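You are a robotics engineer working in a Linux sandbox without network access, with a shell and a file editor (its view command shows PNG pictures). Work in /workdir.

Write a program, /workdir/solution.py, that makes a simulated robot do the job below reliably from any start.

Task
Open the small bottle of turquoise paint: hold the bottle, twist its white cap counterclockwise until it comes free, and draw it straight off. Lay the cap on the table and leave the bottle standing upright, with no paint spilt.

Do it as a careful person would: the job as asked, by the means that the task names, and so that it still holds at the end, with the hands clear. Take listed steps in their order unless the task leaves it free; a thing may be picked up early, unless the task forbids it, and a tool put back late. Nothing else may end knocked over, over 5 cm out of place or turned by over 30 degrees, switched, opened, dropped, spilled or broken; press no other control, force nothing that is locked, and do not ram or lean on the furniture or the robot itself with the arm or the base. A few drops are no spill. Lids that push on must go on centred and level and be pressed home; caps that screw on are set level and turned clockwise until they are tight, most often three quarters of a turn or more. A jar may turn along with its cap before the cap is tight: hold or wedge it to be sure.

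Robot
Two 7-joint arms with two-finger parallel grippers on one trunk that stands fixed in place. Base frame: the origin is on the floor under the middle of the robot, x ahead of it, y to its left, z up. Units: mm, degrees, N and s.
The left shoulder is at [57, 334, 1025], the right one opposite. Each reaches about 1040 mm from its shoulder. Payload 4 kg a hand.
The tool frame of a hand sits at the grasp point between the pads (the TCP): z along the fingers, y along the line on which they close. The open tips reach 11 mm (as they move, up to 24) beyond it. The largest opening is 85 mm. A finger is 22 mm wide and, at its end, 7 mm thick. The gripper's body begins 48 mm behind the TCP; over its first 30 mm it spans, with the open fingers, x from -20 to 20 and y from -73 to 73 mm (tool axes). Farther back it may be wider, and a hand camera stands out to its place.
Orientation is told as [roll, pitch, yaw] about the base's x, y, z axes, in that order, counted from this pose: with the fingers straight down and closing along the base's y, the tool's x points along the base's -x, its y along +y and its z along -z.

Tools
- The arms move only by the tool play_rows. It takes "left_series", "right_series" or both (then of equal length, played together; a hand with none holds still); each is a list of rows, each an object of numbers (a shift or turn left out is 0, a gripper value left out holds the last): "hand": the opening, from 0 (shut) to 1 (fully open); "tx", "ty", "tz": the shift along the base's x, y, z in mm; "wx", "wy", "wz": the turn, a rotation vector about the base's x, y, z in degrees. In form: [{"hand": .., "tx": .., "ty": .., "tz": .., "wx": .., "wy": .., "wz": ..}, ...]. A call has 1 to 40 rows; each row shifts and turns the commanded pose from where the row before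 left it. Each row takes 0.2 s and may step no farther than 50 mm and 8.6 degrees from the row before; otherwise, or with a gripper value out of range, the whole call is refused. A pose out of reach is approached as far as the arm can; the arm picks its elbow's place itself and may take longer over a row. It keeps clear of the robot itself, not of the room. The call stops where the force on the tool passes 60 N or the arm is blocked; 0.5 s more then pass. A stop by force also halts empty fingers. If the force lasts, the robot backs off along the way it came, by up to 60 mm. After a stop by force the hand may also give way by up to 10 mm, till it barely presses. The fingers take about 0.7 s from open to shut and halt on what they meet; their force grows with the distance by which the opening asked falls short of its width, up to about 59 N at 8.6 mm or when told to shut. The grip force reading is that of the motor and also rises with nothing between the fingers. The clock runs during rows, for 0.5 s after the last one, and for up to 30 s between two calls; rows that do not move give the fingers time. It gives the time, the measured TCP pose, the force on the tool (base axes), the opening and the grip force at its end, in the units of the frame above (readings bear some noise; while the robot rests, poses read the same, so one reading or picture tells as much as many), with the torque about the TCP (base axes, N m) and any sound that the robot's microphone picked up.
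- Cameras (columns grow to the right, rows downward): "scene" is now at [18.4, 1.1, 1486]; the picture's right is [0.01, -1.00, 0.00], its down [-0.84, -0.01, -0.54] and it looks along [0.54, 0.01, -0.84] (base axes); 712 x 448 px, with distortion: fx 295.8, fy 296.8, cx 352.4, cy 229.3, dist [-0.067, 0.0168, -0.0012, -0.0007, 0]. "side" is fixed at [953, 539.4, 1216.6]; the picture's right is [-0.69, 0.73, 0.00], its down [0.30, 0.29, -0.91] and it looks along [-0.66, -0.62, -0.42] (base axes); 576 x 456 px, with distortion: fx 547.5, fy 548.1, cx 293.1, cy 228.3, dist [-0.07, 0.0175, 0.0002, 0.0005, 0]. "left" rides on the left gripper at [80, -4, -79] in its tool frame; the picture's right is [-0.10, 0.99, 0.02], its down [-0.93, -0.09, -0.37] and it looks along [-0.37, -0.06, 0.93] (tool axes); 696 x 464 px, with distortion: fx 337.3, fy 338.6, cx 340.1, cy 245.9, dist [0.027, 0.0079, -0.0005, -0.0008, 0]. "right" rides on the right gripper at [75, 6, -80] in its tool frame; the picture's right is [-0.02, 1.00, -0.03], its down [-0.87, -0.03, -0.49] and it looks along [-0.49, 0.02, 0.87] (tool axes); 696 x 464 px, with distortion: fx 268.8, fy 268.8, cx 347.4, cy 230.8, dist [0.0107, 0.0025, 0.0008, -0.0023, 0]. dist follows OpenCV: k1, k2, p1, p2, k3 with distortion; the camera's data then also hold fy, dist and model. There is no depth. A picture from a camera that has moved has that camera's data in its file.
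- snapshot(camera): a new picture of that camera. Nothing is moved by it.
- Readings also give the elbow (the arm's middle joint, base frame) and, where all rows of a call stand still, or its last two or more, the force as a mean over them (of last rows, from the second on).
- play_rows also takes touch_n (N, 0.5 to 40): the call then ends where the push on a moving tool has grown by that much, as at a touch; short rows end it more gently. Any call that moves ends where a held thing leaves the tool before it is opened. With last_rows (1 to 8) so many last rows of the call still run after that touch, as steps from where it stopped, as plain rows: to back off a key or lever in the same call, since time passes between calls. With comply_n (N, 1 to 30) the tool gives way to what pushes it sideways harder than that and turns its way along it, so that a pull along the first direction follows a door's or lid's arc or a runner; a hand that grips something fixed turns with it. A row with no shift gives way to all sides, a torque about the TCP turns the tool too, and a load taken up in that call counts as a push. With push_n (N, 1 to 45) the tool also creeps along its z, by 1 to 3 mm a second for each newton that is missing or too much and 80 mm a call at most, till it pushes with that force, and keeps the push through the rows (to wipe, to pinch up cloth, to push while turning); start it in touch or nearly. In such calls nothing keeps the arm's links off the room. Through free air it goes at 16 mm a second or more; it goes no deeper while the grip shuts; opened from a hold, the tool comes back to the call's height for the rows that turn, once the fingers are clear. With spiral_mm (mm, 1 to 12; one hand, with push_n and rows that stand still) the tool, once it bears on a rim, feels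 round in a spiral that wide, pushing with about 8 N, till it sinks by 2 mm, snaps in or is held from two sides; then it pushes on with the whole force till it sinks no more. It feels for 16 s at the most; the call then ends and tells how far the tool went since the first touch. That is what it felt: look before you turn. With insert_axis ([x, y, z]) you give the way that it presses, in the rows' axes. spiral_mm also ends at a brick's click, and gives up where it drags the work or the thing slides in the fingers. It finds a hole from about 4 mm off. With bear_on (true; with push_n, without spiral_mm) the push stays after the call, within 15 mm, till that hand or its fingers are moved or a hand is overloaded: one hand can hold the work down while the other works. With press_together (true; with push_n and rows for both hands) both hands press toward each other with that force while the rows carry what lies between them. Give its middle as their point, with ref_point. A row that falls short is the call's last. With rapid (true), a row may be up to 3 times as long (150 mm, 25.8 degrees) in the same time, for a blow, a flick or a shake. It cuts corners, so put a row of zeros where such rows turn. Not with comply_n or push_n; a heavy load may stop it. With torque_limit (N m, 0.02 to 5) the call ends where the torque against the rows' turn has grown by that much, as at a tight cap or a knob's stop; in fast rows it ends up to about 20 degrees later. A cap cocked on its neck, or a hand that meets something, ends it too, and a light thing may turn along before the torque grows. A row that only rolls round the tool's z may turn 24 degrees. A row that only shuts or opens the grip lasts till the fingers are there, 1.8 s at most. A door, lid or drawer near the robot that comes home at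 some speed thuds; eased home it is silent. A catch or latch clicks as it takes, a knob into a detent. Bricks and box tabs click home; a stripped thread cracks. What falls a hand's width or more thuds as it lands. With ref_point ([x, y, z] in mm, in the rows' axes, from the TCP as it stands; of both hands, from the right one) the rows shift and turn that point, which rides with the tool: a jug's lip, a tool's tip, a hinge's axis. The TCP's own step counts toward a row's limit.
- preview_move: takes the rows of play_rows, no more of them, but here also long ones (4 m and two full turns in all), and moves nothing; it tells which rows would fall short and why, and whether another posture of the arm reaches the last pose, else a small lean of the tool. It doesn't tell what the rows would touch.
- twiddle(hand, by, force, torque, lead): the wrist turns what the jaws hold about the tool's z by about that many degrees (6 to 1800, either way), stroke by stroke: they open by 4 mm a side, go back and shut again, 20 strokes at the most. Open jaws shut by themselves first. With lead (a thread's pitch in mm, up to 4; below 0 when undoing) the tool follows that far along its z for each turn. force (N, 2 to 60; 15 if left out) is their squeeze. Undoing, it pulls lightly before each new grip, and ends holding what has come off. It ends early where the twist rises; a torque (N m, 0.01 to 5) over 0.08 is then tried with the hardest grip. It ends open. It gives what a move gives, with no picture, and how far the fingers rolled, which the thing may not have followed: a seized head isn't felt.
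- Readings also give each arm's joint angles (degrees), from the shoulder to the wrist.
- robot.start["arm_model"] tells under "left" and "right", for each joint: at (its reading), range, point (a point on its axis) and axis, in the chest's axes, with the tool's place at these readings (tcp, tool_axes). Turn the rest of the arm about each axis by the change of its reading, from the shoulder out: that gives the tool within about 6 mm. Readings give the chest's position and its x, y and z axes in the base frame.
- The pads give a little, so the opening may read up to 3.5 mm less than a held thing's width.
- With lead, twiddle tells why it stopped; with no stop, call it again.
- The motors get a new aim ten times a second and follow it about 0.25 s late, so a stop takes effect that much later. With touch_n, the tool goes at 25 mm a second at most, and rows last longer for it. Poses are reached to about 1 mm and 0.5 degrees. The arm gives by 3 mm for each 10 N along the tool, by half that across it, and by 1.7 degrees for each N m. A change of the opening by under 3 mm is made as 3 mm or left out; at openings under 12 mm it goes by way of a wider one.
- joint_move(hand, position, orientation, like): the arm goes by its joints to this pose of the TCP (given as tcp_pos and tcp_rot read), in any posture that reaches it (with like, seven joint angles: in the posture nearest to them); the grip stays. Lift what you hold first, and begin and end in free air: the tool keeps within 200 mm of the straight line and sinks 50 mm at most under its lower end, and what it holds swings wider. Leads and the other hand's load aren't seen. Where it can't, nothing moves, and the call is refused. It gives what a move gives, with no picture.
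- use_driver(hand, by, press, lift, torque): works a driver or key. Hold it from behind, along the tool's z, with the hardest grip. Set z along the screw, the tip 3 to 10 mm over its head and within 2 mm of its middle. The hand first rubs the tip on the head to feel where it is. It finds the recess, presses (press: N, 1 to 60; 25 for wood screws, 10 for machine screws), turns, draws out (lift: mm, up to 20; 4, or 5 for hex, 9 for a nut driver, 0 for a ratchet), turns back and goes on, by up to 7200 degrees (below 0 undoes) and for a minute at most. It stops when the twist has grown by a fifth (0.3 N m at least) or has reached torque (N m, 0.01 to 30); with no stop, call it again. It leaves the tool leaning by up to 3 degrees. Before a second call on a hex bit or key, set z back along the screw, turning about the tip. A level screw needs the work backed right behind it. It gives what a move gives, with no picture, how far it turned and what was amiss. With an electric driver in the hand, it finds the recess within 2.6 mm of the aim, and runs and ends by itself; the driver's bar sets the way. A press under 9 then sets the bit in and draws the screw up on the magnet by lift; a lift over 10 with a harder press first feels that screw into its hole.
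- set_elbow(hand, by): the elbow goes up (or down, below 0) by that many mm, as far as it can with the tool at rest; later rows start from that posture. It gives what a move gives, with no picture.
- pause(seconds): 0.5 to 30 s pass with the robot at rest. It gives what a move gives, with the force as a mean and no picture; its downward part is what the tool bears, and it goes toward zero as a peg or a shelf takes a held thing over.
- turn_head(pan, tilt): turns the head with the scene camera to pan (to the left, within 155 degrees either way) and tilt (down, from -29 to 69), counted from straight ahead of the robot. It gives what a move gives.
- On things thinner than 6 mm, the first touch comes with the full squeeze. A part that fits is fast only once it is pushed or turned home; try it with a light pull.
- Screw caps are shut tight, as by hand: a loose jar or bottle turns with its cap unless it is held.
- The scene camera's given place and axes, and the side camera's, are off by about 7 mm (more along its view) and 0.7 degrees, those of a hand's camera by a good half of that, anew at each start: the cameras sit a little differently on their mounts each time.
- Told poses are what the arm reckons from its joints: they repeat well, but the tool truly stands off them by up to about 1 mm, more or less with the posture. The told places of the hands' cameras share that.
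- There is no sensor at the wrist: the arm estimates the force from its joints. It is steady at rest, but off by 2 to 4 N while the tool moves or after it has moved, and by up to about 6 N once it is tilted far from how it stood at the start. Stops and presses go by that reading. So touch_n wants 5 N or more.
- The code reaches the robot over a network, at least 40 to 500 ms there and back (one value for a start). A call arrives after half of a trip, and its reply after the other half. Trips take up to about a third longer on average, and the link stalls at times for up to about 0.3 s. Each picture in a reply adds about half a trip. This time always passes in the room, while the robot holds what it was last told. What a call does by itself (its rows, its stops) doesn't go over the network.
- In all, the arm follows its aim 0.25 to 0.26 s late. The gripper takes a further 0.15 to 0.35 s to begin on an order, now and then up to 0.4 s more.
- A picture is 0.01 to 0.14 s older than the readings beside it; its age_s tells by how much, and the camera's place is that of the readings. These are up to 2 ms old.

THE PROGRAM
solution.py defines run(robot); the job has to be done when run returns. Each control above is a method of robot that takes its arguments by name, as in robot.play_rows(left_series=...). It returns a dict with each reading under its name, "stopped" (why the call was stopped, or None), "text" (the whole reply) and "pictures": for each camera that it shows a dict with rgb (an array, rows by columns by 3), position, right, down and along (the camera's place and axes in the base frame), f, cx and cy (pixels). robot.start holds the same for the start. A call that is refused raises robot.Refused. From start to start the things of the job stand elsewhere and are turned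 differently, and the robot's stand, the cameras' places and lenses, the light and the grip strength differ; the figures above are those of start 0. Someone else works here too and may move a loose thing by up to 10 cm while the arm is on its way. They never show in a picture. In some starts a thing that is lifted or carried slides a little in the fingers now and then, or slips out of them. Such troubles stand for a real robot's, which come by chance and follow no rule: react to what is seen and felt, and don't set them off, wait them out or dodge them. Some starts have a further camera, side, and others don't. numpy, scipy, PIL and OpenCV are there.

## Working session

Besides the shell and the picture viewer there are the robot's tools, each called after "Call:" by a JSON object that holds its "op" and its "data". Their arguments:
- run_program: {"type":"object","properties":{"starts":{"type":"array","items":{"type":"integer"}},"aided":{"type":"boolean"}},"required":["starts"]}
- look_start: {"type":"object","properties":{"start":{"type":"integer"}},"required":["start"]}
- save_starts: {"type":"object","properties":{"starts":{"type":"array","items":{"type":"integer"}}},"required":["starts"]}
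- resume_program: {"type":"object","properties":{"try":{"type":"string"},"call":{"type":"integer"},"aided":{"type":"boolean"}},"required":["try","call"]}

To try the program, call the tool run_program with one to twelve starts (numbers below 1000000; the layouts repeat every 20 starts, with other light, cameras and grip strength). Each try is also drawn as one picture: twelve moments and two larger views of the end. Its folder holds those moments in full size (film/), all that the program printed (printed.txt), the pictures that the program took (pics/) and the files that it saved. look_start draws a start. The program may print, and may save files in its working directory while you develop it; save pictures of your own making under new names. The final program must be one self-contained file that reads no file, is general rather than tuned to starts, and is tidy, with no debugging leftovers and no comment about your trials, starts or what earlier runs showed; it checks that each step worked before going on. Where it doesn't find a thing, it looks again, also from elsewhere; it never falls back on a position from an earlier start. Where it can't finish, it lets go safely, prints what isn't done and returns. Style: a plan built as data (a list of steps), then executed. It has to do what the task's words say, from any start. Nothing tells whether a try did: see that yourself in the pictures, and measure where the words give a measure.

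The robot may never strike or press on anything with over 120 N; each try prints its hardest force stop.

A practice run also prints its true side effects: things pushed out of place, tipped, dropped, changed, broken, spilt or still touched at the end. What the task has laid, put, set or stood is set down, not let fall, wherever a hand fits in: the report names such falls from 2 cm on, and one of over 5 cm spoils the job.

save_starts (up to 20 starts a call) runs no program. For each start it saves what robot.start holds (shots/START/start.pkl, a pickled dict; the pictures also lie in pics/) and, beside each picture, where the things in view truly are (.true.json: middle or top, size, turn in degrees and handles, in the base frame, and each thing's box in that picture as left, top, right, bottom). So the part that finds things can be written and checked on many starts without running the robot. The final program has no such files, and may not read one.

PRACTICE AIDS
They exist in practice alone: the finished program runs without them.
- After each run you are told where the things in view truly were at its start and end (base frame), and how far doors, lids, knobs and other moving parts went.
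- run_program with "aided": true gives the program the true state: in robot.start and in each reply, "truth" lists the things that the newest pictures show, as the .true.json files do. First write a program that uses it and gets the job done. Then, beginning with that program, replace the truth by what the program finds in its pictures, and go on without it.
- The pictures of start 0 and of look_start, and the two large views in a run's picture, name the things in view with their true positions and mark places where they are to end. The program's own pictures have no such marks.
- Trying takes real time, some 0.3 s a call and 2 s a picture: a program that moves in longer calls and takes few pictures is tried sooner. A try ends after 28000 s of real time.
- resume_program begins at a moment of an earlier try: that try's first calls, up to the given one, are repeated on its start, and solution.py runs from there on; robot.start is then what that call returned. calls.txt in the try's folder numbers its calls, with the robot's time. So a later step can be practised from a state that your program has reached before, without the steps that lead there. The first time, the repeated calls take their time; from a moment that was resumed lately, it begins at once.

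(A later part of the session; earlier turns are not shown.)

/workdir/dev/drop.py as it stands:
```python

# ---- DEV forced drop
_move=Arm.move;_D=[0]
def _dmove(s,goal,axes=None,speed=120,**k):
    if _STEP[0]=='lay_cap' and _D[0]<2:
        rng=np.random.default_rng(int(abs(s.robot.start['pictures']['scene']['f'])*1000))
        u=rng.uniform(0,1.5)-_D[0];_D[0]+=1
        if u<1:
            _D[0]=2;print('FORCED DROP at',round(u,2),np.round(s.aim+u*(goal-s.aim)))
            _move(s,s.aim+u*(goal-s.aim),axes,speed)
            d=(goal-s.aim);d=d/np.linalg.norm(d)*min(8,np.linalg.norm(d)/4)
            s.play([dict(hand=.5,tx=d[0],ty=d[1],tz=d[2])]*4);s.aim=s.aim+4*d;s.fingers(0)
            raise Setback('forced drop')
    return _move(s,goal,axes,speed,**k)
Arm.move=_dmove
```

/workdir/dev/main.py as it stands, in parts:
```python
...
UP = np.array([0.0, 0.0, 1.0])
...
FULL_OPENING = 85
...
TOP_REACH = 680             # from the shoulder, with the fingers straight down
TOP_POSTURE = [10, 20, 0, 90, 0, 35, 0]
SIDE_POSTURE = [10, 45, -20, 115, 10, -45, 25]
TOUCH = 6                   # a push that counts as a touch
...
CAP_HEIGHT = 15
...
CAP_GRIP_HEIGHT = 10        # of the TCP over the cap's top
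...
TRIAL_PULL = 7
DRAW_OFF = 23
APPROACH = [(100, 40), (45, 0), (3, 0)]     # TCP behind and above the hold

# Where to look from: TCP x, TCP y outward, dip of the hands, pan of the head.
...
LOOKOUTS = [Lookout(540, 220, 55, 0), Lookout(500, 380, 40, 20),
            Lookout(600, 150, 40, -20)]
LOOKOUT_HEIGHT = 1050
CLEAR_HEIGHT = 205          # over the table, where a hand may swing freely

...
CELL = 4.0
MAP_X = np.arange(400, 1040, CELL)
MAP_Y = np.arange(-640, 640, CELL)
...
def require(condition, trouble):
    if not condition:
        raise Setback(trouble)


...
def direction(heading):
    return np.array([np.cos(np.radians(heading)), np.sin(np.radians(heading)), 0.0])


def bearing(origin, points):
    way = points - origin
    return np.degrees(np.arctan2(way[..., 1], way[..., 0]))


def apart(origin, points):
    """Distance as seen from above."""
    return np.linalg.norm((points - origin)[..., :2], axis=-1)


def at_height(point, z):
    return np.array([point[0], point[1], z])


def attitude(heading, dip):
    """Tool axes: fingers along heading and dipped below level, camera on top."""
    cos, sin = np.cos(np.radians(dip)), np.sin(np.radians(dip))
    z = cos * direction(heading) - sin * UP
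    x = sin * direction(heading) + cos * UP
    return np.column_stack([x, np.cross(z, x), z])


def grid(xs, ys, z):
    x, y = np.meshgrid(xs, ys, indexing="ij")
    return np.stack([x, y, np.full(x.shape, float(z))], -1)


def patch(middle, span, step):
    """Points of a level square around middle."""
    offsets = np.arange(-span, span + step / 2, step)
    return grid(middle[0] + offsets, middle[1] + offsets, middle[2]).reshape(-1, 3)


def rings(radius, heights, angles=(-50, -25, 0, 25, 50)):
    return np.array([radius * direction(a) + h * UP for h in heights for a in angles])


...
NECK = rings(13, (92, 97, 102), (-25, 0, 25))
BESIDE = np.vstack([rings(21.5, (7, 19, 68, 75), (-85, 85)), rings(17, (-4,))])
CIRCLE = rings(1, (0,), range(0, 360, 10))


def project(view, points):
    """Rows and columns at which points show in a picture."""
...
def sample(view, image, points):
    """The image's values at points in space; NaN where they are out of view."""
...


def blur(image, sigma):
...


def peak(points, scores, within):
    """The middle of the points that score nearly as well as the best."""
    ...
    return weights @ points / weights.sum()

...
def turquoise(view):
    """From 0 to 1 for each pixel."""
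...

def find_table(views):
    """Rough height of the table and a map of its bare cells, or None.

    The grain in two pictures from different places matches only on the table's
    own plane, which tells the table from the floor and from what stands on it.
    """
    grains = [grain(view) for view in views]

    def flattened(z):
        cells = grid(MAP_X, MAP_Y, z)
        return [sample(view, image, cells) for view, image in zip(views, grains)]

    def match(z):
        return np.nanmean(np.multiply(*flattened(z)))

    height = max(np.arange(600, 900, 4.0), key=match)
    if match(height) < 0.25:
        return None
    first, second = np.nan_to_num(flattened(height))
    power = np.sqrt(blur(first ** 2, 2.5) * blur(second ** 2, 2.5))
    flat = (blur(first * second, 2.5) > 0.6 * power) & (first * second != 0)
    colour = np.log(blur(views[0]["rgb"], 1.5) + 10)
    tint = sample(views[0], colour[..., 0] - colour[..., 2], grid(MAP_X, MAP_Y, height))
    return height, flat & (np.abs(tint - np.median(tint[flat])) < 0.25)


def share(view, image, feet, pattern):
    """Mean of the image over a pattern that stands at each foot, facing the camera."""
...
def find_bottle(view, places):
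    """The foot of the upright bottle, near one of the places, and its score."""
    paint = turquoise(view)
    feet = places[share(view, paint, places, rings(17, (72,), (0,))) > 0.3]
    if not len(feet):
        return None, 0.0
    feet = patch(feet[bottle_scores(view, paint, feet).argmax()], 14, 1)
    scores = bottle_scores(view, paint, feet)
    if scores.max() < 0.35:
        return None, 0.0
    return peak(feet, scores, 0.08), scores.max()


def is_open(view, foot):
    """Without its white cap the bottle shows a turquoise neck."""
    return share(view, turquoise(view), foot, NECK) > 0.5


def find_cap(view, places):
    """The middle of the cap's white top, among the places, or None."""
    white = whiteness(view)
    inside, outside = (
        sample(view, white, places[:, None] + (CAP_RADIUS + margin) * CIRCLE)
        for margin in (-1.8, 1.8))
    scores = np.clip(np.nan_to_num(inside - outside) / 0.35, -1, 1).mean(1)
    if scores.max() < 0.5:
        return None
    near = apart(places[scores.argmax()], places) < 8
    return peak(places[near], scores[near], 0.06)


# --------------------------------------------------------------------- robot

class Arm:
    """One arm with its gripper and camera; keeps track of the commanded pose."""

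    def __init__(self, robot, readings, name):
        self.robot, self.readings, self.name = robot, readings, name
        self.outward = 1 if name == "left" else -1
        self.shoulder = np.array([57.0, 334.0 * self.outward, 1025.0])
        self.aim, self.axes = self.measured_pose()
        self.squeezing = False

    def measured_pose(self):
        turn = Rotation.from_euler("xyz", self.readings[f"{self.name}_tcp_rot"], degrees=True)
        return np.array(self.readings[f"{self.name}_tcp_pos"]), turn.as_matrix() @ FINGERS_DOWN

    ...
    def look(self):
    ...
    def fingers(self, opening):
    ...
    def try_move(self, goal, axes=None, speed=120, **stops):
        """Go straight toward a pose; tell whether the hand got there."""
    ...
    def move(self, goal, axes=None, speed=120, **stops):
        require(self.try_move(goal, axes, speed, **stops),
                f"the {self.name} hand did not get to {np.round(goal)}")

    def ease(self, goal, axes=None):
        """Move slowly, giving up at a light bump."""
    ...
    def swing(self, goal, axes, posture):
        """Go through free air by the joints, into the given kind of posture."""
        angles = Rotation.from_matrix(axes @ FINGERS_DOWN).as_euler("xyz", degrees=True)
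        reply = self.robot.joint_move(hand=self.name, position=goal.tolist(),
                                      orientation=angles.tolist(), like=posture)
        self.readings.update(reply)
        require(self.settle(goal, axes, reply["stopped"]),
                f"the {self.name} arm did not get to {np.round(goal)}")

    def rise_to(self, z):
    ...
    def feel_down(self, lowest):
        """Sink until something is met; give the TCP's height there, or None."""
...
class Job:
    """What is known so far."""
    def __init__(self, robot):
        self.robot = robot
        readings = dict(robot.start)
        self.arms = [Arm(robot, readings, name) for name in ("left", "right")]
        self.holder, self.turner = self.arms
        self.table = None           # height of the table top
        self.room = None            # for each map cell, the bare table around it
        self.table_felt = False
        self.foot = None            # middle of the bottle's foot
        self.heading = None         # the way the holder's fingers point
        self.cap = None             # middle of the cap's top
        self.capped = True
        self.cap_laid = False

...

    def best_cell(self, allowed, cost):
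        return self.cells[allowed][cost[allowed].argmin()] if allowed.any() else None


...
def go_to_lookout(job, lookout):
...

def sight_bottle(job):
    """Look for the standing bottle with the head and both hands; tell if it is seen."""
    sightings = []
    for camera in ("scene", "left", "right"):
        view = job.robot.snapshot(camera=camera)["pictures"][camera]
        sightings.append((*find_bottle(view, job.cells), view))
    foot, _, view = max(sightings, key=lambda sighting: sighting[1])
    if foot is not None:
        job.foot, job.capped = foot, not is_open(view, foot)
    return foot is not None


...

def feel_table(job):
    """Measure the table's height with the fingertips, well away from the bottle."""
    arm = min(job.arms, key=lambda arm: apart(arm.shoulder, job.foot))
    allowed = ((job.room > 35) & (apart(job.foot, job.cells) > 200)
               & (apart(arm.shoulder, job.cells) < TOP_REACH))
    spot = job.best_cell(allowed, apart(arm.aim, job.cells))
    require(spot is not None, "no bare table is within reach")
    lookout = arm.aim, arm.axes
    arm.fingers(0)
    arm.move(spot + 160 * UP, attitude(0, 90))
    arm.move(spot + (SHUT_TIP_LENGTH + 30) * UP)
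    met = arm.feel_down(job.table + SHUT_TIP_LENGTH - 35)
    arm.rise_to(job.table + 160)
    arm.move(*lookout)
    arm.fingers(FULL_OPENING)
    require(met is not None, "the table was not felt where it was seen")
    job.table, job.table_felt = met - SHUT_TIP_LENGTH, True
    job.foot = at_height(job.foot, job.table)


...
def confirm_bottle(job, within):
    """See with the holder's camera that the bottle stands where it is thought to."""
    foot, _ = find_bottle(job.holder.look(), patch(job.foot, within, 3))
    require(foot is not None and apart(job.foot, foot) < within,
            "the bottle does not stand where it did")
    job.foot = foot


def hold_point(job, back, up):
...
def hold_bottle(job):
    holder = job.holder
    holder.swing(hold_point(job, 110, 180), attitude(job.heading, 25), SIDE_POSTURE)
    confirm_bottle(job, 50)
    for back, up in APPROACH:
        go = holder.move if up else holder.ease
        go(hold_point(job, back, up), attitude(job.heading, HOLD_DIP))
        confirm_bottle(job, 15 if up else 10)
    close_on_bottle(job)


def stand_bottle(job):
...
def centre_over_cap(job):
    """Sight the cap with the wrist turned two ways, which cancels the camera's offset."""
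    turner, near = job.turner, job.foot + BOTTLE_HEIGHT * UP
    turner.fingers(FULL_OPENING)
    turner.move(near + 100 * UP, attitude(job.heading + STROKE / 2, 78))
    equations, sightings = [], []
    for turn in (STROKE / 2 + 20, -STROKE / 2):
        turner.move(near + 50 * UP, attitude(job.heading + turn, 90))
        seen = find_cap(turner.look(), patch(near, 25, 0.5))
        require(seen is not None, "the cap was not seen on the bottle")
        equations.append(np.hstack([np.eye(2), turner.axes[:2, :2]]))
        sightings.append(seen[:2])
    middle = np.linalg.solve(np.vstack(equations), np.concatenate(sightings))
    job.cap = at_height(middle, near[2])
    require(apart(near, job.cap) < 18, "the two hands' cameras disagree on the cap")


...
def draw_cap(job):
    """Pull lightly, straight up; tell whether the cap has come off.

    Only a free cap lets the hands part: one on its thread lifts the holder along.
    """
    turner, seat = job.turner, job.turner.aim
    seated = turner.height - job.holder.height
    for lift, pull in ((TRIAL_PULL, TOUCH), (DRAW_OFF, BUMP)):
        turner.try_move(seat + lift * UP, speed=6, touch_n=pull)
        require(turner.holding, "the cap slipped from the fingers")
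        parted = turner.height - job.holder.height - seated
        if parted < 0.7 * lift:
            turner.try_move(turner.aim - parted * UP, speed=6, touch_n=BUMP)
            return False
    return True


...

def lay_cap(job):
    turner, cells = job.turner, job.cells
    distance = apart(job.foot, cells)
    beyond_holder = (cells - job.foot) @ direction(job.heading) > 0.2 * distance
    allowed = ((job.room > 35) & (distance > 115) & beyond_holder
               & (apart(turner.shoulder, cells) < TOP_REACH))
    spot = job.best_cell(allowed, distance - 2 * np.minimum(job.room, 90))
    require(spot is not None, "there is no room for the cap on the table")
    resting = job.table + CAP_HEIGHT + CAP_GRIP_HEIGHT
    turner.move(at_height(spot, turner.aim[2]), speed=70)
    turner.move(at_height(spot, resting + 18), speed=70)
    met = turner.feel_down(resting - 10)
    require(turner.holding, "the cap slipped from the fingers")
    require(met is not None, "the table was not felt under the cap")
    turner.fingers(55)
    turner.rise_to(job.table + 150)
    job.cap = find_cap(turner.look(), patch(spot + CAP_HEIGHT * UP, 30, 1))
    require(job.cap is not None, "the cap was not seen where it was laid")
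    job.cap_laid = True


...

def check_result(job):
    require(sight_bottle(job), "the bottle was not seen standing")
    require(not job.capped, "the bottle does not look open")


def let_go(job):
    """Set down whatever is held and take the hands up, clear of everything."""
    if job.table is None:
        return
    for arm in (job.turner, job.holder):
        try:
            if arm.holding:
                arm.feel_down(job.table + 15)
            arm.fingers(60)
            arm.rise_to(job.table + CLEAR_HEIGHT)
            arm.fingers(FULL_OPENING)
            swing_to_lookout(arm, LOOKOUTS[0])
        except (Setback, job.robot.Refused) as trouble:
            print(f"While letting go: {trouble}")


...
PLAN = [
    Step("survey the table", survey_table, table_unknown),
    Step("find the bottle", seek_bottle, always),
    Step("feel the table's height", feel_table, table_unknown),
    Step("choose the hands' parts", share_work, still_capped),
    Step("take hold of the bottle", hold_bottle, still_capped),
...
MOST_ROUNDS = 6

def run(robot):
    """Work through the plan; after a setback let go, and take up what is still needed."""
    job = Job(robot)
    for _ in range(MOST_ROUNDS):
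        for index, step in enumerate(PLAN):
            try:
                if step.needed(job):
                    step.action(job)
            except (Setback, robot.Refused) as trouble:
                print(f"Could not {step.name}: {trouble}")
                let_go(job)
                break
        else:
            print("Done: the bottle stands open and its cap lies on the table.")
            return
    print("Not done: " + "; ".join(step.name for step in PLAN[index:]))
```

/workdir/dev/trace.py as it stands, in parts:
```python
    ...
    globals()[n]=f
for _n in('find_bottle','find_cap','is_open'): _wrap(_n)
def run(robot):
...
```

View /workdir/dev/m.png

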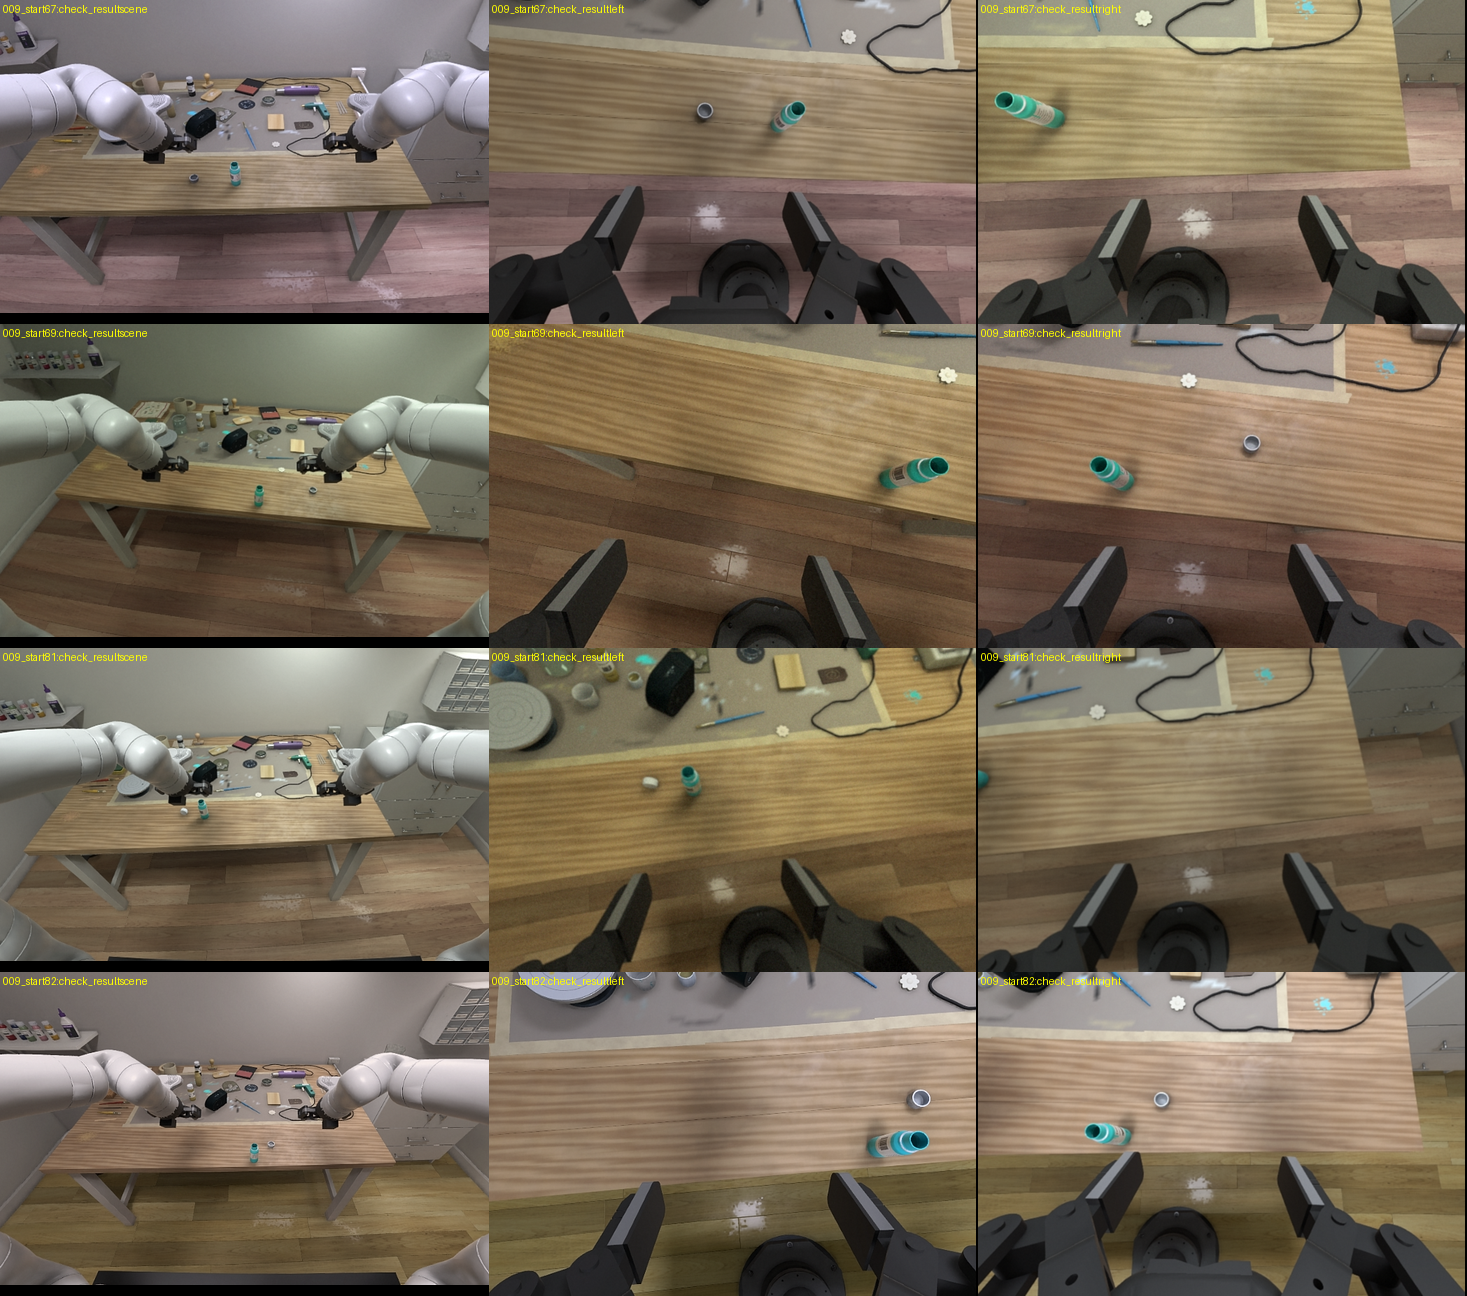

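```bash
cd /workdir && cp dev/main.py dev/main_v2.py && python3 - <<'E'
s=open('dev/main.py').read()
def rep(a,b,n=1):
    global s
    assert s.count(a)==n,(a,s.count(a))
    s=s.replace(a,b)
rep('''APPROACH = [(100, 40), (45, 0), (3, 0)]     # TCP behind and above the hold
''','''APPROACH = [(120, 40), (80, 10), (40, 0), (3, 0)]   # TCP behind and above the hold
''')
rep('''TOP_POSTURE = [10, 20, 0, 90, 0, 35, 0]
''','''LEANING_REACH = 760         # the same, with the fingers leaning outward by MOST_LEAN
MOST_LEAN = 12
TOP_POSTURE = [10, 20, 0, 90, 0, 35, 0]
''')
rep('''CIRCLE = rings(1, (0,), range(0, 360, 10))
''','''CIRCLE = rings(1, (0,), range(0, 360, 10))

Sighting = namedtuple("Sighting", "score place")
''')
rep('''def find_table(views):''','''def warmth(view):
    """High on wood, low on white and grey, whether lit or shaded."""
    red, _, blue = np.moveaxis(np.log(blur(view["rgb"], 1.5) + 10), 2, 0)
    return red - blue


def find_table(views):''')
rep('''    colour = np.log(blur(views[0]["rgb"], 1.5) + 10)
    tint = sample(views[0], colour[..., 0] - colour[..., 2], grid(MAP_X, MAP_Y, height))
''','''    tint = sample(views[0], warmth(views[0]), grid(MAP_X, MAP_Y, height))
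''')
rep('''    """The foot of the upright bottle, near one of the places, and its score."""''',
'''    """A sighting of the upright bottle's foot near one of the places, or None."""''')
rep('return None, 0.0','return None',2)
rep('''    return peak(feet, scores, 0.08), scores.max()


def is_open(view, foot):
    """Without its white cap the bottle shows a turquoise neck."""
    return share(view, turquoise(view), foot, NECK) > 0.5
''','''    return Sighting(scores.max(), peak(feet, scores, 0.08))


def bare_neck(view, foot):
    """How much of the turquoise neck shows, from 0 (capped) to 1; NaN if out of view."""
    return share(view, turquoise(view), foot, NECK)
''')
rep('def find_cap(view','def find_cap_top(view')
rep('''    return peak(places[near], scores[near], 0.06)
''','''    return peak(places[near], scores[near], 0.06)


def find_lying_cap(view, places):
    """A sighting of the cap on any of its faces, as a grey spot on wood, or None."""
    def around(image, *radii):
        pattern = np.vstack([radius * CIRCLE[::2] for radius in radii])
        return sample(view, image, places[:, None] + pattern)

    tint = warmth(view)
    wood = np.quantile(around(tint, 32), 0.25, axis=1)
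    scores = np.nan_to_num(wood - np.quantile(around(tint, 4, 8, 12), 0.6, axis=1))
    scores[around(turquoise(view), 8, 20).mean(1) > 0.1] = 0
    if scores.max() < 0.0:
        return None
    near = apart(places[scores.argmax()], places) < 25
    return Sighting(scores.max(), peak(places[near], scores[near], scores.max() / 2))
''')
rep('''        require(self.try_move(goal, axes, speed, **stops),
                f"the {self.name} hand did not get to {np.round(goal)}")
''','''        arrived = self.try_move(goal, axes, speed, **stops)
        require(arrived, self.readings["stopped"] or f"the {self.name} hand fell short")
''')
rep('''                f"the {self.name} arm did not get to {np.round(goal)}")''',
'''                reply["stopped"] or f"the {self.name} arm fell short")''')
rep('''        self.cap = None             # middle of the cap's top
''','''        self.cap = None             # middle of the cap's top
''')
rep('''    def best_cell(self''','''    def views(self):
        return [self.robot.snapshot(camera=camera)["pictures"][camera]
                for camera in ("scene", "left", "right")]

    def best_cell(self''')
a=s.index('def sight_bottle');b=s.index('def feel_table')
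s=s[:a]+'''def search(job, sight):
    """Try a way of looking from one lookout after another; tell whether it succeeded."""
    for lookout in LOOKOUTS:
        go_to_lookout(job, lookout)
        job.robot.turn_head(pan=lookout.pan, tilt=45)
        if sight(job):
            return True
    return False


def sight_bottle(job):
    """Note where the bottle stands and whether it is capped; tell whether it is seen."""
    best = 0
    for view in job.views():
        seen = find_bottle(view, job.cells)
        neck = bare_neck(view, seen.place) if seen else np.nan
        if np.isfinite(neck) and seen.score > best:
            best, job.foot, job.capped = seen.score, seen.place, neck < 0.5
    return best > 0


def seek_bottle(job):
    require(search(job, sight_bottle), "no upright turquoise bottle was seen")


'''+s[b:]
rep('''    foot, _ = find_bottle(job.holder.look(), patch(job.foot, within, 3))
    require(foot is not None and apart(job.foot, foot) < within,
            "the bottle does not stand where it did")
    job.foot = foot
''','''    seen = find_bottle(job.holder.look(), patch(job.foot, within, 3))
    require(seen and apart(job.foot, seen.place) < within,
            "the bottle does not stand where it did")
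    job.foot = seen.place
''')
rep('hold_point(job, 110, 180)','hold_point(job, 120, 180)')
rep('seen = find_cap(turner','seen = find_cap_top(turner')
rep('if parted < 0.7 * lift:','if parted < lift - TRIAL_PULL / 2:')
a=s.index('def lay_cap');b=s.index('def check_result')
s=s[:a]+'''def sight_cap(job):
    """Note where the cap lies on the table; tell whether it is seen."""
    places = job.cells[ndimage.binary_fill_holes(job.room > 2 * CELL)] + CAP_HEIGHT * UP
    sightings = list(filter(None, (find_lying_cap(view, places) for view in job.views())))
    if sightings:
        job.cap = max(sightings, key=lambda seen: seen.score).place
    return bool(sightings)


def confirm_cap(job):
    """See with the turner's camera that the cap lies where it is thought to."""
    seen = find_lying_cap(job.turner.look(), patch(job.cap, 40, 1))
    require(seen, "the cap does not lie where it should")
    job.cap = seen.place


def pick_up_cap(job):
    """Take a fallen cap from the table, with the hand's narrow side to the bottle."""
    require(search(job, sight_cap), "the cap was not seen on the table")
    job.turner, job.holder = sorted(job.arms, key=lambda arm: apart(arm.shoulder, job.cap))
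    turner, reach = job.turner, apart(job.turner.shoulder, job.cap)
    require(reach < LEANING_REACH, "the cap lies out of reach")
    lean = np.interp(reach, [TOP_REACH, LEANING_REACH], [0, MOST_LEAN])
    outward = Rotation.from_rotvec(lean * direction(bearing(turner.shoulder, job.cap) - 90),
                                   degrees=True)
    heading = (bearing(job.foot, job.cap) + 90) % 180 - 90
    turner.move(at_height(job.cap, job.table + HOVER_HEIGHT),
                outward.as_matrix() @ attitude(heading, 90))
    confirm_cap(job)
    require(apart(job.foot, job.cap) > 55, "the cap lies too close to the open bottle")
    turner.fingers(55)
    turner.ease(job.cap + (CAP_GRIP_HEIGHT + 2) * UP)
    turner.fingers(0)
    turner.rise_to(job.table + HOVER_HEIGHT)
    require(turner.holding, "the cap is not between the fingers")


def lay_cap(job):
    turner, cells = job.turner, job.cells
    distance = apart(job.foot, cells)
    allowed = (job.room > 35) & (distance > 115) & (apart(turner.shoulder, cells) < TOP_REACH)
    if job.holder.holding:
        allowed &= (cells - job.foot) @ direction(job.heading) > 0.2 * distance
    spot = job.best_cell(allowed, apart(turner.aim, cells) - 2 * np.minimum(job.room, 90))
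    require(spot is not None, "there is no room for the cap on the table")
    job.cap = spot + CAP_HEIGHT * UP
    resting = job.cap[2] + CAP_GRIP_HEIGHT
    turner.move(at_height(spot, turner.aim[2]), speed=70)
    turner.move(at_height(spot, resting + 18), speed=70)
    met = turner.feel_down(resting - 10)
    require(turner.holding, "the cap slipped from the fingers")
    require(met is not None, "the table was not felt under the cap")
    turner.fingers(55)
    turner.rise_to(job.table + HOVER_HEIGHT)
    confirm_cap(job)
    job.cap_laid = True


def release_bottle(job):
    holder = job.holder
    stand_bottle(job)
    holder.fingers(FULL_OPENING)
    holder.ease(holder.aim - 50 * direction(job.heading))
    holder.move(hold_point(job, *APPROACH[0]), speed=80)


'''+s[b:]
rep('''CLEAR_HEIGHT = 205 ''','''HOVER_HEIGHT = 155          # over the table, where the fingers pass above the bottle
CLEAR_HEIGHT = 205 ''')
rep('arm.move(spot + 160 * UP, attitude(0, 90))','arm.move(spot + HOVER_HEIGHT * UP, attitude(0, 90))')
rep('arm.rise_to(job.table + 160)','arm.rise_to(job.table + HOVER_HEIGHT)')
rep('''            arm.fingers(60)
            arm.rise_to''','''            if arm.gap < 55:
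                arm.fingers(60)
            arm.rise_to''')
a=s.index('def run(robot)')
s=s[:a]+'''def run(robot):
    """Work through the plan; after a setback let go, and take up what is still needed."""
    job = Job(robot)
    for _ in range(MOST_ROUNDS):
        for step in PLAN:
            try:
                if step.needed(job):
                    step.action(job)
            except (Setback, robot.Refused) as trouble:
                print(f"Could not {step.name}: {trouble}")
                let_go(job)
                break
        else:
            print("Done: the bottle stands open and its cap lies on the table.")
            return
    parts = [("taking the cap off", job.capped),
             ("laying the cap on the table", not job.cap_laid),
             ("making sure that the bottle stands upright", True)]
    print("Not done: " + "; ".join(part for part, undone in parts if undone))
'''
open('dev/main.py','w').write(s)
E
cat > dev/t4.py <<'E'
import pickle,glob,re,sys,numpy as np
sys.path.insert(0,'dev');from main import *
import warnings;warnings.simplefilter('ignore')
from multiprocessing import Pool
def one(r):
    T=open(r+'/trace.txt').read();tab=float(re.findall(r'table ([\d.]+) foot',T)[-1])
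    L=pickle.load(open(r+'/log.pkl','rb'));S=[e['pic'] for e in L if e['tag']=='survey_table']
    room=CELL*ndimage.distance_transform_edt(find_table(S[:2])[1]|find_table(S[2:4])[1])
    places=grid(MAP_X,MAP_Y,tab+15)[ndimage.binary_fill_holes(room>2*CELL)]
    f=lambda s:'-' if s is None else f"{s.score:.2f}@{s.place[0]:.0f},{s.place[1]:.0f}"
    o=[r[5:],'none:']+[f(find_lying_cap(e['pic'],places)) for e in L if e['tag']=='seek_bottle' and e['n']<30]
    o+=['| end:']+[f(find_lying_cap(e['pic'],places)) for e in L if e['tag'] in('check_result','seek_bottle')][-3:]
    return ' '.join(o)
with Pool(4) as p: print('\n'.join(p.map(one,sorted(glob.glob(sys.argv[1])))))
E
time python3 dev/t4.py 'runs/00[789]_start*'
```

```text
007_start20 none: 0.30@750,110 0.42@682,63 0.56@690,194 | end: 0.39@703,204 0.47@707,206 0.37@711,7
007_start23 none: 0.32@799,80 0.39@706,32 0.57@708,158 | end: 0.48@747,190 0.46@720,201 0.43@723,4
007_start24 none: 0.17@907,-449 0.23@824,55 0.28@829,173 | end: 0.43@694,256 0.52@690,244 0.51@691,245
007_start25 none: 0.17@880,-424 0.10@972,-328 0.17@985,173 | end: 0.40@702,261 0.34@717,270 0.45@719,260
007_start26 none: 0.40@920,-498 0.40@693,152 0.21@922,-498 | end: 0.37@712,265 0.42@729,265 0.36@720,52
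007_start27 none: 0.33@773,97 0.34@705,45 0.49@691,168 | end: 0.40@724,188 0.43@717,197 0.37@712,-31
007_start28 none: 0.17@923,-431 0.31@581,68 0.12@941,-372 | end: 0.42@695,274 0.45@691,291 0.51@685,283
007_start40 none: 0.51@743,99 0.47@683,71 0.60@687,188 | end: 0.58@677,201 0.49@688,214 0.55@680,215
007_start41 none: 0.42@936,-357 0.27@569,39 0.18@915,-335 | end: 0.47@713,363 0.41@690,372 0.46@682,354
007_start42 none: 0.36@664,-19 0.09@549,50 0.40@592,32 | end: 0.43@622,265 0.37@887,-420 0.48@694,-90
008_start43 none: 0.35@769,88 0.34@699,53 0.13@940,-410 | end: 0.44@712,187 0.45@708,189 0.39@710,-24
008_start44 none: 0.17@870,23 0.20@826,57 0.26@829,176 | end: 0.44@695,240 0.44@699,243 0.47@699,236
008_start45 none: 0.18@596,-280 0.04@832,120 0.04@874,-50 | end: 0.39@737,257 0.42@723,269 0.45@714,260
008_start46 none: 0.41@942,-503 0.46@697,160 0.23@931,-498 | end: 0.41@719,290 0.50@713,278 0.33@717,62
008_start47 none: 0.32@775,89 0.33@700,59 0.27@907,-379 | end: 0.42@728,183 0.37@716,195 0.33@577,103
008_start48 none: 0.31@888,63 0.30@867,22 0.20@584,-60 | end: 0.38@649,281 0.39@661,281 0.40@661,277
008_start49 none: 0.14@882,8 0.37@821,-69 0.49@826,67 | end: 0.37@695,-164 0.39@683,-166 0.41@692,-169
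008_start60 none: 0.28@754,126 0.23@678,69 0.41@687,188 | end: 0.37@711,218 0.38@711,200 0.33@705,3
008_start61 none: 0.17@868,182 0.29@563,56 0.12@913,-329 | end: 0.40@644,351 0.43@662,361 0.44@659,344
008_start62 none: 0.34@649,-18 0.31@578,77 0.50@586,33 | end: 0.43@609,261 0.35@870,-408 0.49@700,-109
008_start63 none: 0.31@783,88 0.39@700,36 0.12@945,-412 | end: 0.37@710,189 0.40@696,191 0.10@928,-423
008_start64 none: 0.18@872,16 0.28@588,40 0.27@829,173 | end: 0.45@714,229 0.46@721,243 0.45@716,232
009_start65 none: 0.17@883,-384 0.14@600,60 0.17@950,-349 | end: 0.36@742,279 0.45@749,262 0.11@610,-334
009_start66 none: 0.35@765,206 0.44@701,158 0.17@929,-497 | end: 0.39@742,318 0.52@751,306 0.22@939,-494
009_start67 none: 0.35@751,96 0.34@693,55 0.44@694,152 | end: 0.40@681,236 0.40@692,245 0.12@884,-390
009_start68 none: 0.16@865,-390 0.28@803,151 0.24@938,-369 | end: 0.42@657,296 0.49@675,286 0.22@940,-369
009_start69 none: 0.14@868,9 0.39@820,-68 0.52@823,55 | end: 0.29@723,-280 0.08@810,-27 0.39@733,-299
009_start80 none: 0.51@750,92 0.54@686,54 0.57@679,193 | end: 0.57@693,158 0.56@699,173 0.22@946,-402
009_start81 none: 0.15@914,-426 0.28@570,57 0.16@927,-327 | end: 0.34@741,357 0.49@736,357 0.18@925,-328
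009_start82 none: 0.26@890,-444 0.39@581,-92 0.15@893,-441 | end: 0.24@663,-90 0.44@664,-94 0.40@669,-97
real	0m37.637s
user	1m6.921s
sys	0m5.907s
```

```bash
cd /workdir && python3 - <<'E'
s=open('dev/main.py').read()
def rep(a,b,n=1):
    global s
    assert s.count(a)==n,(a,s.count(a))
    s=s.replace(a,b)
a=s.index('def find_lying_cap');b=s.index('# --------------------------------------------------------------------- robot')
s=s[:a]+'''def lying_cap_scores(view, places):
    """How well a grey spot on wood, as the cap is on any of its faces, fits each place."""
    def around(image, *radii):
        pattern = np.vstack([radius * CIRCLE[::2] for radius in radii])
        return sample(view, image, places[..., None, :] + pattern)

    tint = warmth(view)
    wood = np.quantile(around(tint, 32), 0.25, axis=-1)
    spot = np.quantile(around(tint, 4, 8, 12), 0.6, axis=-1)
    return np.nan_to_num(wood - spot) * (around(turquoise(view), 8, 20).mean(-1) < 0.1)


def find_lying_cap(places, scores):
    """The middle of the best of these spots, or None."""
    if scores.max() < 0.18:
        return None
    near = apart(places[scores.argmax()], places) < 50
    return peak(places[near], scores[near], scores.max() / 2)


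'''+s[b:]
a=s.index('def sight_cap');b=s.index('def pick_up_cap')
s=s[:a]+'''def sight_cap(job):
    """Note where two cameras agree that the cap lies; tell whether they do."""
    places = job.cells + CAP_HEIGHT * UP
    scores = np.median([ndimage.maximum_filter(lying_cap_scores(view, places), 9)
                        for view in job.views()], axis=0)
    wood = ndimage.binary_fill_holes(job.room > 3 * CELL)
    job.cap = find_lying_cap(places[wood], scores[wood])
    return job.cap is not None


def confirm_cap(job):
    """See with the turner's camera that the cap lies where it is thought to."""
    places = patch(job.cap, 40, 1)
    job.cap = find_lying_cap(places, lying_cap_scores(job.turner.look(), places))
    require(job.cap is not None, "the cap does not lie where it should")


'''+s[b:]
open('dev/main.py','w').write(s)
E
cat > dev/t4.py <<'E'
import pickle,glob,re,sys,numpy as np
sys.path.insert(0,'dev');from main import *
import warnings;warnings.simplefilter('ignore')
from multiprocessing import Pool
def one(r):
    T=open(r+'/trace.txt').read();tab=float(re.findall(r'table ([\d.]+) foot',T)[-1])
    L=pickle.load(open(r+'/log.pkl','rb'));S=[e['pic'] for e in L if e['tag']=='survey_table']
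    room=CELL*ndimage.distance_transform_edt(find_table(S[:2])[1]|find_table(S[2:4])[1])
    P=grid(MAP_X,MAP_Y,tab+15);W=ndimage.binary_fill_holes(room>3*CELL)
    def f(V):
        s=np.median([ndimage.maximum_filter(lying_cap_scores(v,P),9) for v in V],axis=0)[W];c=find_lying_cap(P[W],s)
        return f"{s.max():.2f}@{None if c is None else np.round(c[:2])}"
    o=[r[5:],'none:',f([e['pic'] for e in L if e['tag']=='seek_bottle'][:3]),'end:',f([e['pic'] for e in L if e['tag'] in('check_result','seek_bottle')][-3:])]
    for e in L:
        if e['tag']=='lay_cap':
            c=np.array(eval(re.findall(r'cap (\[[^]]*\])',T)[-1]));p=patch(c,40,1);s=lying_cap_scores(e['pic'],p);o+=[f'lay {s.max():.2f} {np.round(find_lying_cap(p,s)-c,1)[:2]}']
    return ' '.join(o)
with Pool(4) as p: print('\n'.join(p.map(one,sorted(glob.glob(sys.argv[1])))))
E
time python3 dev/t4.py 'runs/00[789]_start*'
```

```text
007_start20 none: 0.13@None end: 0.39@[702. 202.] lay 0.48 [-0.3  0.9]
007_start23 none: 0.17@None end: 0.46@[726. 196.] lay 0.47 [-0.1  0.7]
007_start24 none: 0.17@None end: 0.51@[690. 246.] lay 0.53 [-0.   0.4]
007_start25 none: 0.15@None end: 0.40@[711. 261.] lay 0.34 [0.1 0.8]
007_start26 none: 0.21@[ 912. -496.] end: 0.37@[720. 265.] lay 0.42 [0.1 0.6]
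007_start27 none: 0.13@None end: 0.40@[720. 191.] lay 0.43 [-0.2  0.5]
007_start28 none: 0.09@None end: 0.45@[689. 283.] lay 0.45 [0.1 0.4]
007_start40 none: 0.24@[712.  83.] end: 0.55@[681. 212.] lay 0.49 [0.1 0.7]
007_start41 none: 0.18@None end: 0.46@[692. 364.] lay 0.41 [0.2 0.6]
007_start42 none: 0.14@None end: 0.39@[693. -91.] lay 0.49 [ 1.2 -0.2]
008_start43 none: 0.13@None end: 0.44@[709. 187.] lay 0.45 [-0.1  0.5]
008_start44 none: 0.16@None end: 0.44@[697. 239.] lay 0.44 [0.1 0.8]
008_start45 none: 0.06@None end: 0.42@[722. 263.] lay 0.42 [-0.1  0.9]
008_start46 none: 0.23@[ 933. -498.] end: 0.41@[716. 285.] lay 0.50 [0.2 0.6]
008_start47 none: 0.14@None end: 0.37@[719. 188.] lay 0.37 [-0.1  0.2]
008_start48 none: 0.26@[850.  30.] end: 0.39@[659. 279.] lay 0.39 [-0.   0.7]
008_start49 none: 0.05@None end: 0.39@[ 688. -168.] lay 0.43 [0.7 0. ]
008_start60 none: 0.08@None end: 0.37@[711. 209.] lay 0.38 [0.  0.9]
008_start61 none: 0.12@None end: 0.43@[659. 352.] lay 0.43 [-0.2  0.6]
008_start62 none: 0.18@[ 884. -448.] end: 0.33@[ 691. -102.] lay 0.48 [ 0.9 -0. ]
008_start63 none: 0.12@None end: 0.37@[703. 189.] lay 0.42 [-0.1  0.5]
008_start64 none: 0.15@None end: 0.45@[716. 231.] lay 0.46 [-0.1  0.7]
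009_start65 none: 0.15@None end: 0.36@[745. 271.]
009_start66 none: 0.17@None end: 0.39@[745. 313.]
009_start67 none: 0.15@None end: 0.40@[687. 240.]
009_start68 none: 0.14@None end: 0.42@[666. 292.]
009_start69 none: 0.13@None end: 0.29@[ 727. -287.]
009_start80 none: 0.09@None end: 0.56@[697. 165.]
009_start81 none: 0.16@None end: 0.34@[737. 355.]
009_start82 none: 0.15@None end: 0.40@[667. -96.]
real	0m49.900s
user	1m24.975s
sys	0m12.817s
```

```bash
cd /workdir && sed -i 's/if scores.max() < 0.18:/if scores.max() < 0.22:/' dev/main.py && sed -i "s/('find_bottle','find_cap','is_open')/('find_bottle','find_cap_top','find_lying_cap','bare_neck')/" dev/trace.py && cat dev/main.py dev/trace.py dev/drop.py > solution.py && python3 -m pyflakes dev/main.py; python3 -c "import solution" && rm -f trace.txt
```

```text
python3.13: No module named pyflakes
```

Call:
{"op": "run_program", "data": {"starts": [65,66,67,69,81,82,83,84], "aided": true}}

```text
start 65: the program ran to its end; ended at 222 s after 112 calls; force stops 0; side effects: none; picture: runs/010_start65/film.png
truly, at the start (base frame, mm): turquoise paint bottle middle [834.0, 121.0, 804.0], turned -124.0 degrees; turquoise paint bottle cap middle [834.0, 121.0, 848.0], turned -124.0 degrees; white mixing cup middle [916.0, 452.0, 773.0], turned -86.0 degrees
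truly, at the end (base frame, mm): turquoise paint bottle middle [700.0, 165.0, 804.0], turned -125.0 degrees; turquoise paint bottle cap middle [735.0, 298.0, 764.0], turned 40.0 degrees; white mixing cup middle [916.0, 452.0, 773.0], turned -86.0 degrees; small blue brush middle [928.0, 156.0, 760.0], turned 110.0 degrees; black timer case middle [994.0, 277.0, 800.0], turned -126.0 degrees; turntable plate middle [928.0, 583.0, 799.0], turned to 0.0 degrees (shut 0.0, open 360.0); turntable stand middle [928.0, 583.0, 773.0], turned -30.0 degrees; cream rosette middle [889.0, -41.0, 759.0], turned -74.0 degrees; winged plaque middle [1135.0, 229.0, 764.0], turned -28.0 degrees
truly, parts that move: turntable plate turns from 0 (shut) to 360 (open) degrees: 0 at the start, 0 to 0 on the way, 0 at the end
FORCED DROP at 0.18 [724. 268. 875.]
Could not lay the cap on the table: forced drop
Done: the bottle stands open and its cap lies on the table.

start 66: the program ran to its end; ended at 241 s after 104 calls; force stops 0; side effects: none; picture: runs/010_start66/film.png
truly, at the start (base frame, mm): turquoise paint bottle middle [679.0, 169.0, 804.0], turned 3.0 degrees; turquoise paint bottle cap middle [679.0, 169.0, 848.0], turned 3.0 degrees
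truly, at the end (base frame, mm): turquoise paint bottle middle [680.0, 172.0, 804.0], turned 4.0 degrees; turquoise paint bottle cap middle [721.0, 300.0, 764.0], turned -165.0 degrees; white mixing cup middle [974.0, 306.0, 773.0], turned -119.0 degrees; turntable plate middle [1030.0, 444.0, 799.0], turned to 0.0 degrees (shut 0.0, open 360.0); black timer case middle [1020.0, 124.0, 805.0], turned -131.0 degrees; turntable stand middle [1030.0, 444.0, 774.0], turned -133.0 degrees; upturned cap of gold paint middle [1068.0, 263.0, 766.0], turned -84.0 degrees; gold paint bottle cap middle [1099.0, 320.0, 849.0], turned -25.0 degrees; gold paint bottle middle [1099.0, 320.0, 805.0], turned -25.0 degrees; small blue brush middle [938.0, -42.0, 761.0], turned 24.0 degrees
truly, parts that move: turntable plate turns from 0 (shut) to 360 (open) degrees: 0 at the start, 0 to 0 on the way, 0 at the end
FORCED DROP at 0.29 [724. 272. 865.]
Could not lay the cap on the table: forced drop
Done: the bottle stands open and its cap lies on the table.

start 67: the program ran to its end; ended at 213 s after 103 calls; force stops 0; side effects: none; picture: runs/010_start67/film.png
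truly, at the start (base frame, mm): turquoise paint bottle middle [677.0, 86.0, 803.0], turned 97.0 degrees; turquoise paint bottle cap middle [677.0, 86.0, 847.0], turned 97.0 degrees
truly, at the end (base frame, mm): turquoise paint bottle middle [680.0, 85.0, 803.0], turned 94.0 degrees; turquoise paint bottle cap middle [648.0, 217.0, 762.0], turned 56.0 degrees; black timer case middle [962.0, 248.0, 801.0], turned -128.0 degrees; small blue brush middle [947.0, 47.0, 759.0], turned 18.0 degrees; cream rosette middle [886.0, -65.0, 758.0], turned -122.0 degrees
FORCED DROP at 0.19 [652. 196. 872.]
Could not lay the cap on the table: forced drop
Done: the bottle stands open and its cap lies on the table.

start 69: the program ran to its end; ended at 372 s after 208 calls; force stops 0; side effects: paint turquoise/cap on the floor; picture: runs/010_start69/film.png
truly, at the start (base frame, mm): turquoise paint bottle middle [774.0, -2.0, 805.0], turned 55.0 degrees; turquoise paint bottle cap middle [774.0, -2.0, 849.0], turned 55.0 degrees; cream rosette middle [872.0, -177.0, 760.0], turned -91.0 degrees
truly, at the end (base frame, mm): turquoise paint bottle middle [664.0, -64.0, 805.0], turned 57.0 degrees; cream rosette middle [872.0, -177.0, 760.0], turned -91.0 degrees
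FORCED DROP at 0.03 [663. -66. 892.]
Could not lay the cap on the table: forced drop
Could not pick up the fallen cap: the cap was not seen on the table
Could not pick up the fallen cap: the cap was not seen on the table
Could not pick up the fallen cap: the cap was not seen on the table
Could not pick up the fallen cap: the cap was not seen on the table
Could not pick up the fallen cap: the cap was not seen on the table
Not done: laying the cap on the table; making sure that the bottle stands upright

start 81: the program ran to its end; ended at 236 s after 110 calls; force stops 0; side effects: none; picture: runs/010_start81/film.png
truly, at the start (base frame, mm): turquoise paint bottle middle [801.0, 246.0, 803.0], turned 122.0 degrees; turquoise paint bottle cap middle [801.0, 246.0, 847.0], turned 122.0 degrees
truly, at the end (base frame, mm): turquoise paint bottle middle [712.0, 260.0, 803.0], turned 117.0 degrees; turquoise paint bottle cap middle [710.0, 372.0, 762.0], turned 83.0 degrees; black timer case middle [953.0, 294.0, 802.0], turned -126.0 degrees; small blue brush middle [897.0, 154.0, 759.0], turned 102.0 degrees; white mixing cup middle [970.0, 506.0, 771.0], turned -84.0 degrees; turntable plate middle [897.0, 642.0, 797.0], turned to -0.0 degrees (shut 0.0, open 360.0); upturned cap of gold paint middle [1025.0, 394.0, 764.0], turned -94.0 degrees; gold paint bottle cap middle [1046.0, 456.0, 847.0], turned -68.0 degrees; turntable stand middle [897.0, 642.0, 772.0], turned -141.0 degrees; gold paint bottle middle [1046.0, 456.0, 803.0], turned -68.0 degrees; cream rosette middle [854.0, 24.0, 758.0], turned -37.0 degrees; winged plaque middle [1114.0, 242.0, 763.0], turned -90.0 degrees
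truly, parts that move: turntable plate turns from 0 (shut) to 360 (open) degrees: -0 at the start, -0 to -0 on the way, -0 at the end
FORCED DROP at 0.76 [712. 345. 889.]
Could not lay the cap on the table: forced drop
Done: the bottle stands open and its cap lies on the table.

start 82: the program ran to its end; ended at 388 s after 199 calls; force stops 0; side effects: none; picture: runs/010_start82/film.png
truly, at the start (base frame, mm): turquoise paint bottle middle [587.0, -18.0, 805.0], turned 47.0 degrees; turquoise paint bottle cap middle [587.0, -18.0, 849.0], turned 47.0 degrees
truly, at the end (base frame, mm): turquoise paint bottle middle [587.0, -21.0, 805.0], turned 47.0 degrees; turquoise paint bottle cap middle [803.0, -209.0, 772.0], turned 176.0 degrees
FORCED DROP at 0.75 [666. -83. 892.]
Could not lay the cap on the table: forced drop
Could not pick up the fallen cap: the cap was not seen on the table
Could not pick up the fallen cap: the cap was not seen on the table
Could not pick up the fallen cap: the cap was not seen on the table
Could not pick up the fallen cap: the cap was not seen on the table
Could not pick up the fallen cap: the cap was not seen on the table
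Not done: laying the cap on the table; making sure that the bottle stands upright

start 83: the program ran to its end; ended at 269 s after 149 calls; force stops 0; side effects: none; picture: runs/010_start83/film.png
truly, at the start (base frame, mm): turquoise paint bottle middle [681.0, 81.0, 810.0], turned 53.0 degrees; turquoise paint bottle cap middle [681.0, 81.0, 854.0], turned 53.0 degrees
truly, at the end (base frame, mm): 
truly, parts that move: turntable plate turns from 0 (shut) to 360 (open) degrees: 0 at the start, 0 to 0 on the way, 0 at the end
FORCED DROP at 0.21 [686. 106. 898.]
Could not lay the cap on the table: forced drop
Could not pick up the fallen cap: the cap lies too close to the open bottle
Could not pick up the fallen cap: the cap lies too close to the open bottle
Could not pick up the fallen cap: the cap lies too close to the open bottle
Could not pick up the fallen cap: the cap lies too close to the open bottle
Could not pick up the fallen cap: the cap lies too close to the open bottle
Not done: laying the cap on the table; making sure that the bottle stands upright

start 84: the program ran to its end; ended at 209 s after 110 calls; force stops 0; side effects: none; picture: runs/010_start84/film.png
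truly, at the start (base frame, mm): turquoise paint bottle middle [781.0, 88.0, 803.0], turned 23.0 degrees; turquoise paint bottle cap middle [781.0, 88.0, 847.0], turned 23.0 degrees
truly, at the end (base frame, mm): 
truly, parts that move: turntable plate turns from 0 (shut) to 360 (open) degrees: 0 at the start, 0 to 0 on the way, 0 at the end
FORCED DROP at 0.35 [700. 166. 891.]
Could not lay the cap on the table: forced drop
Done: the bottle stands open and its cap lies on the table.
```

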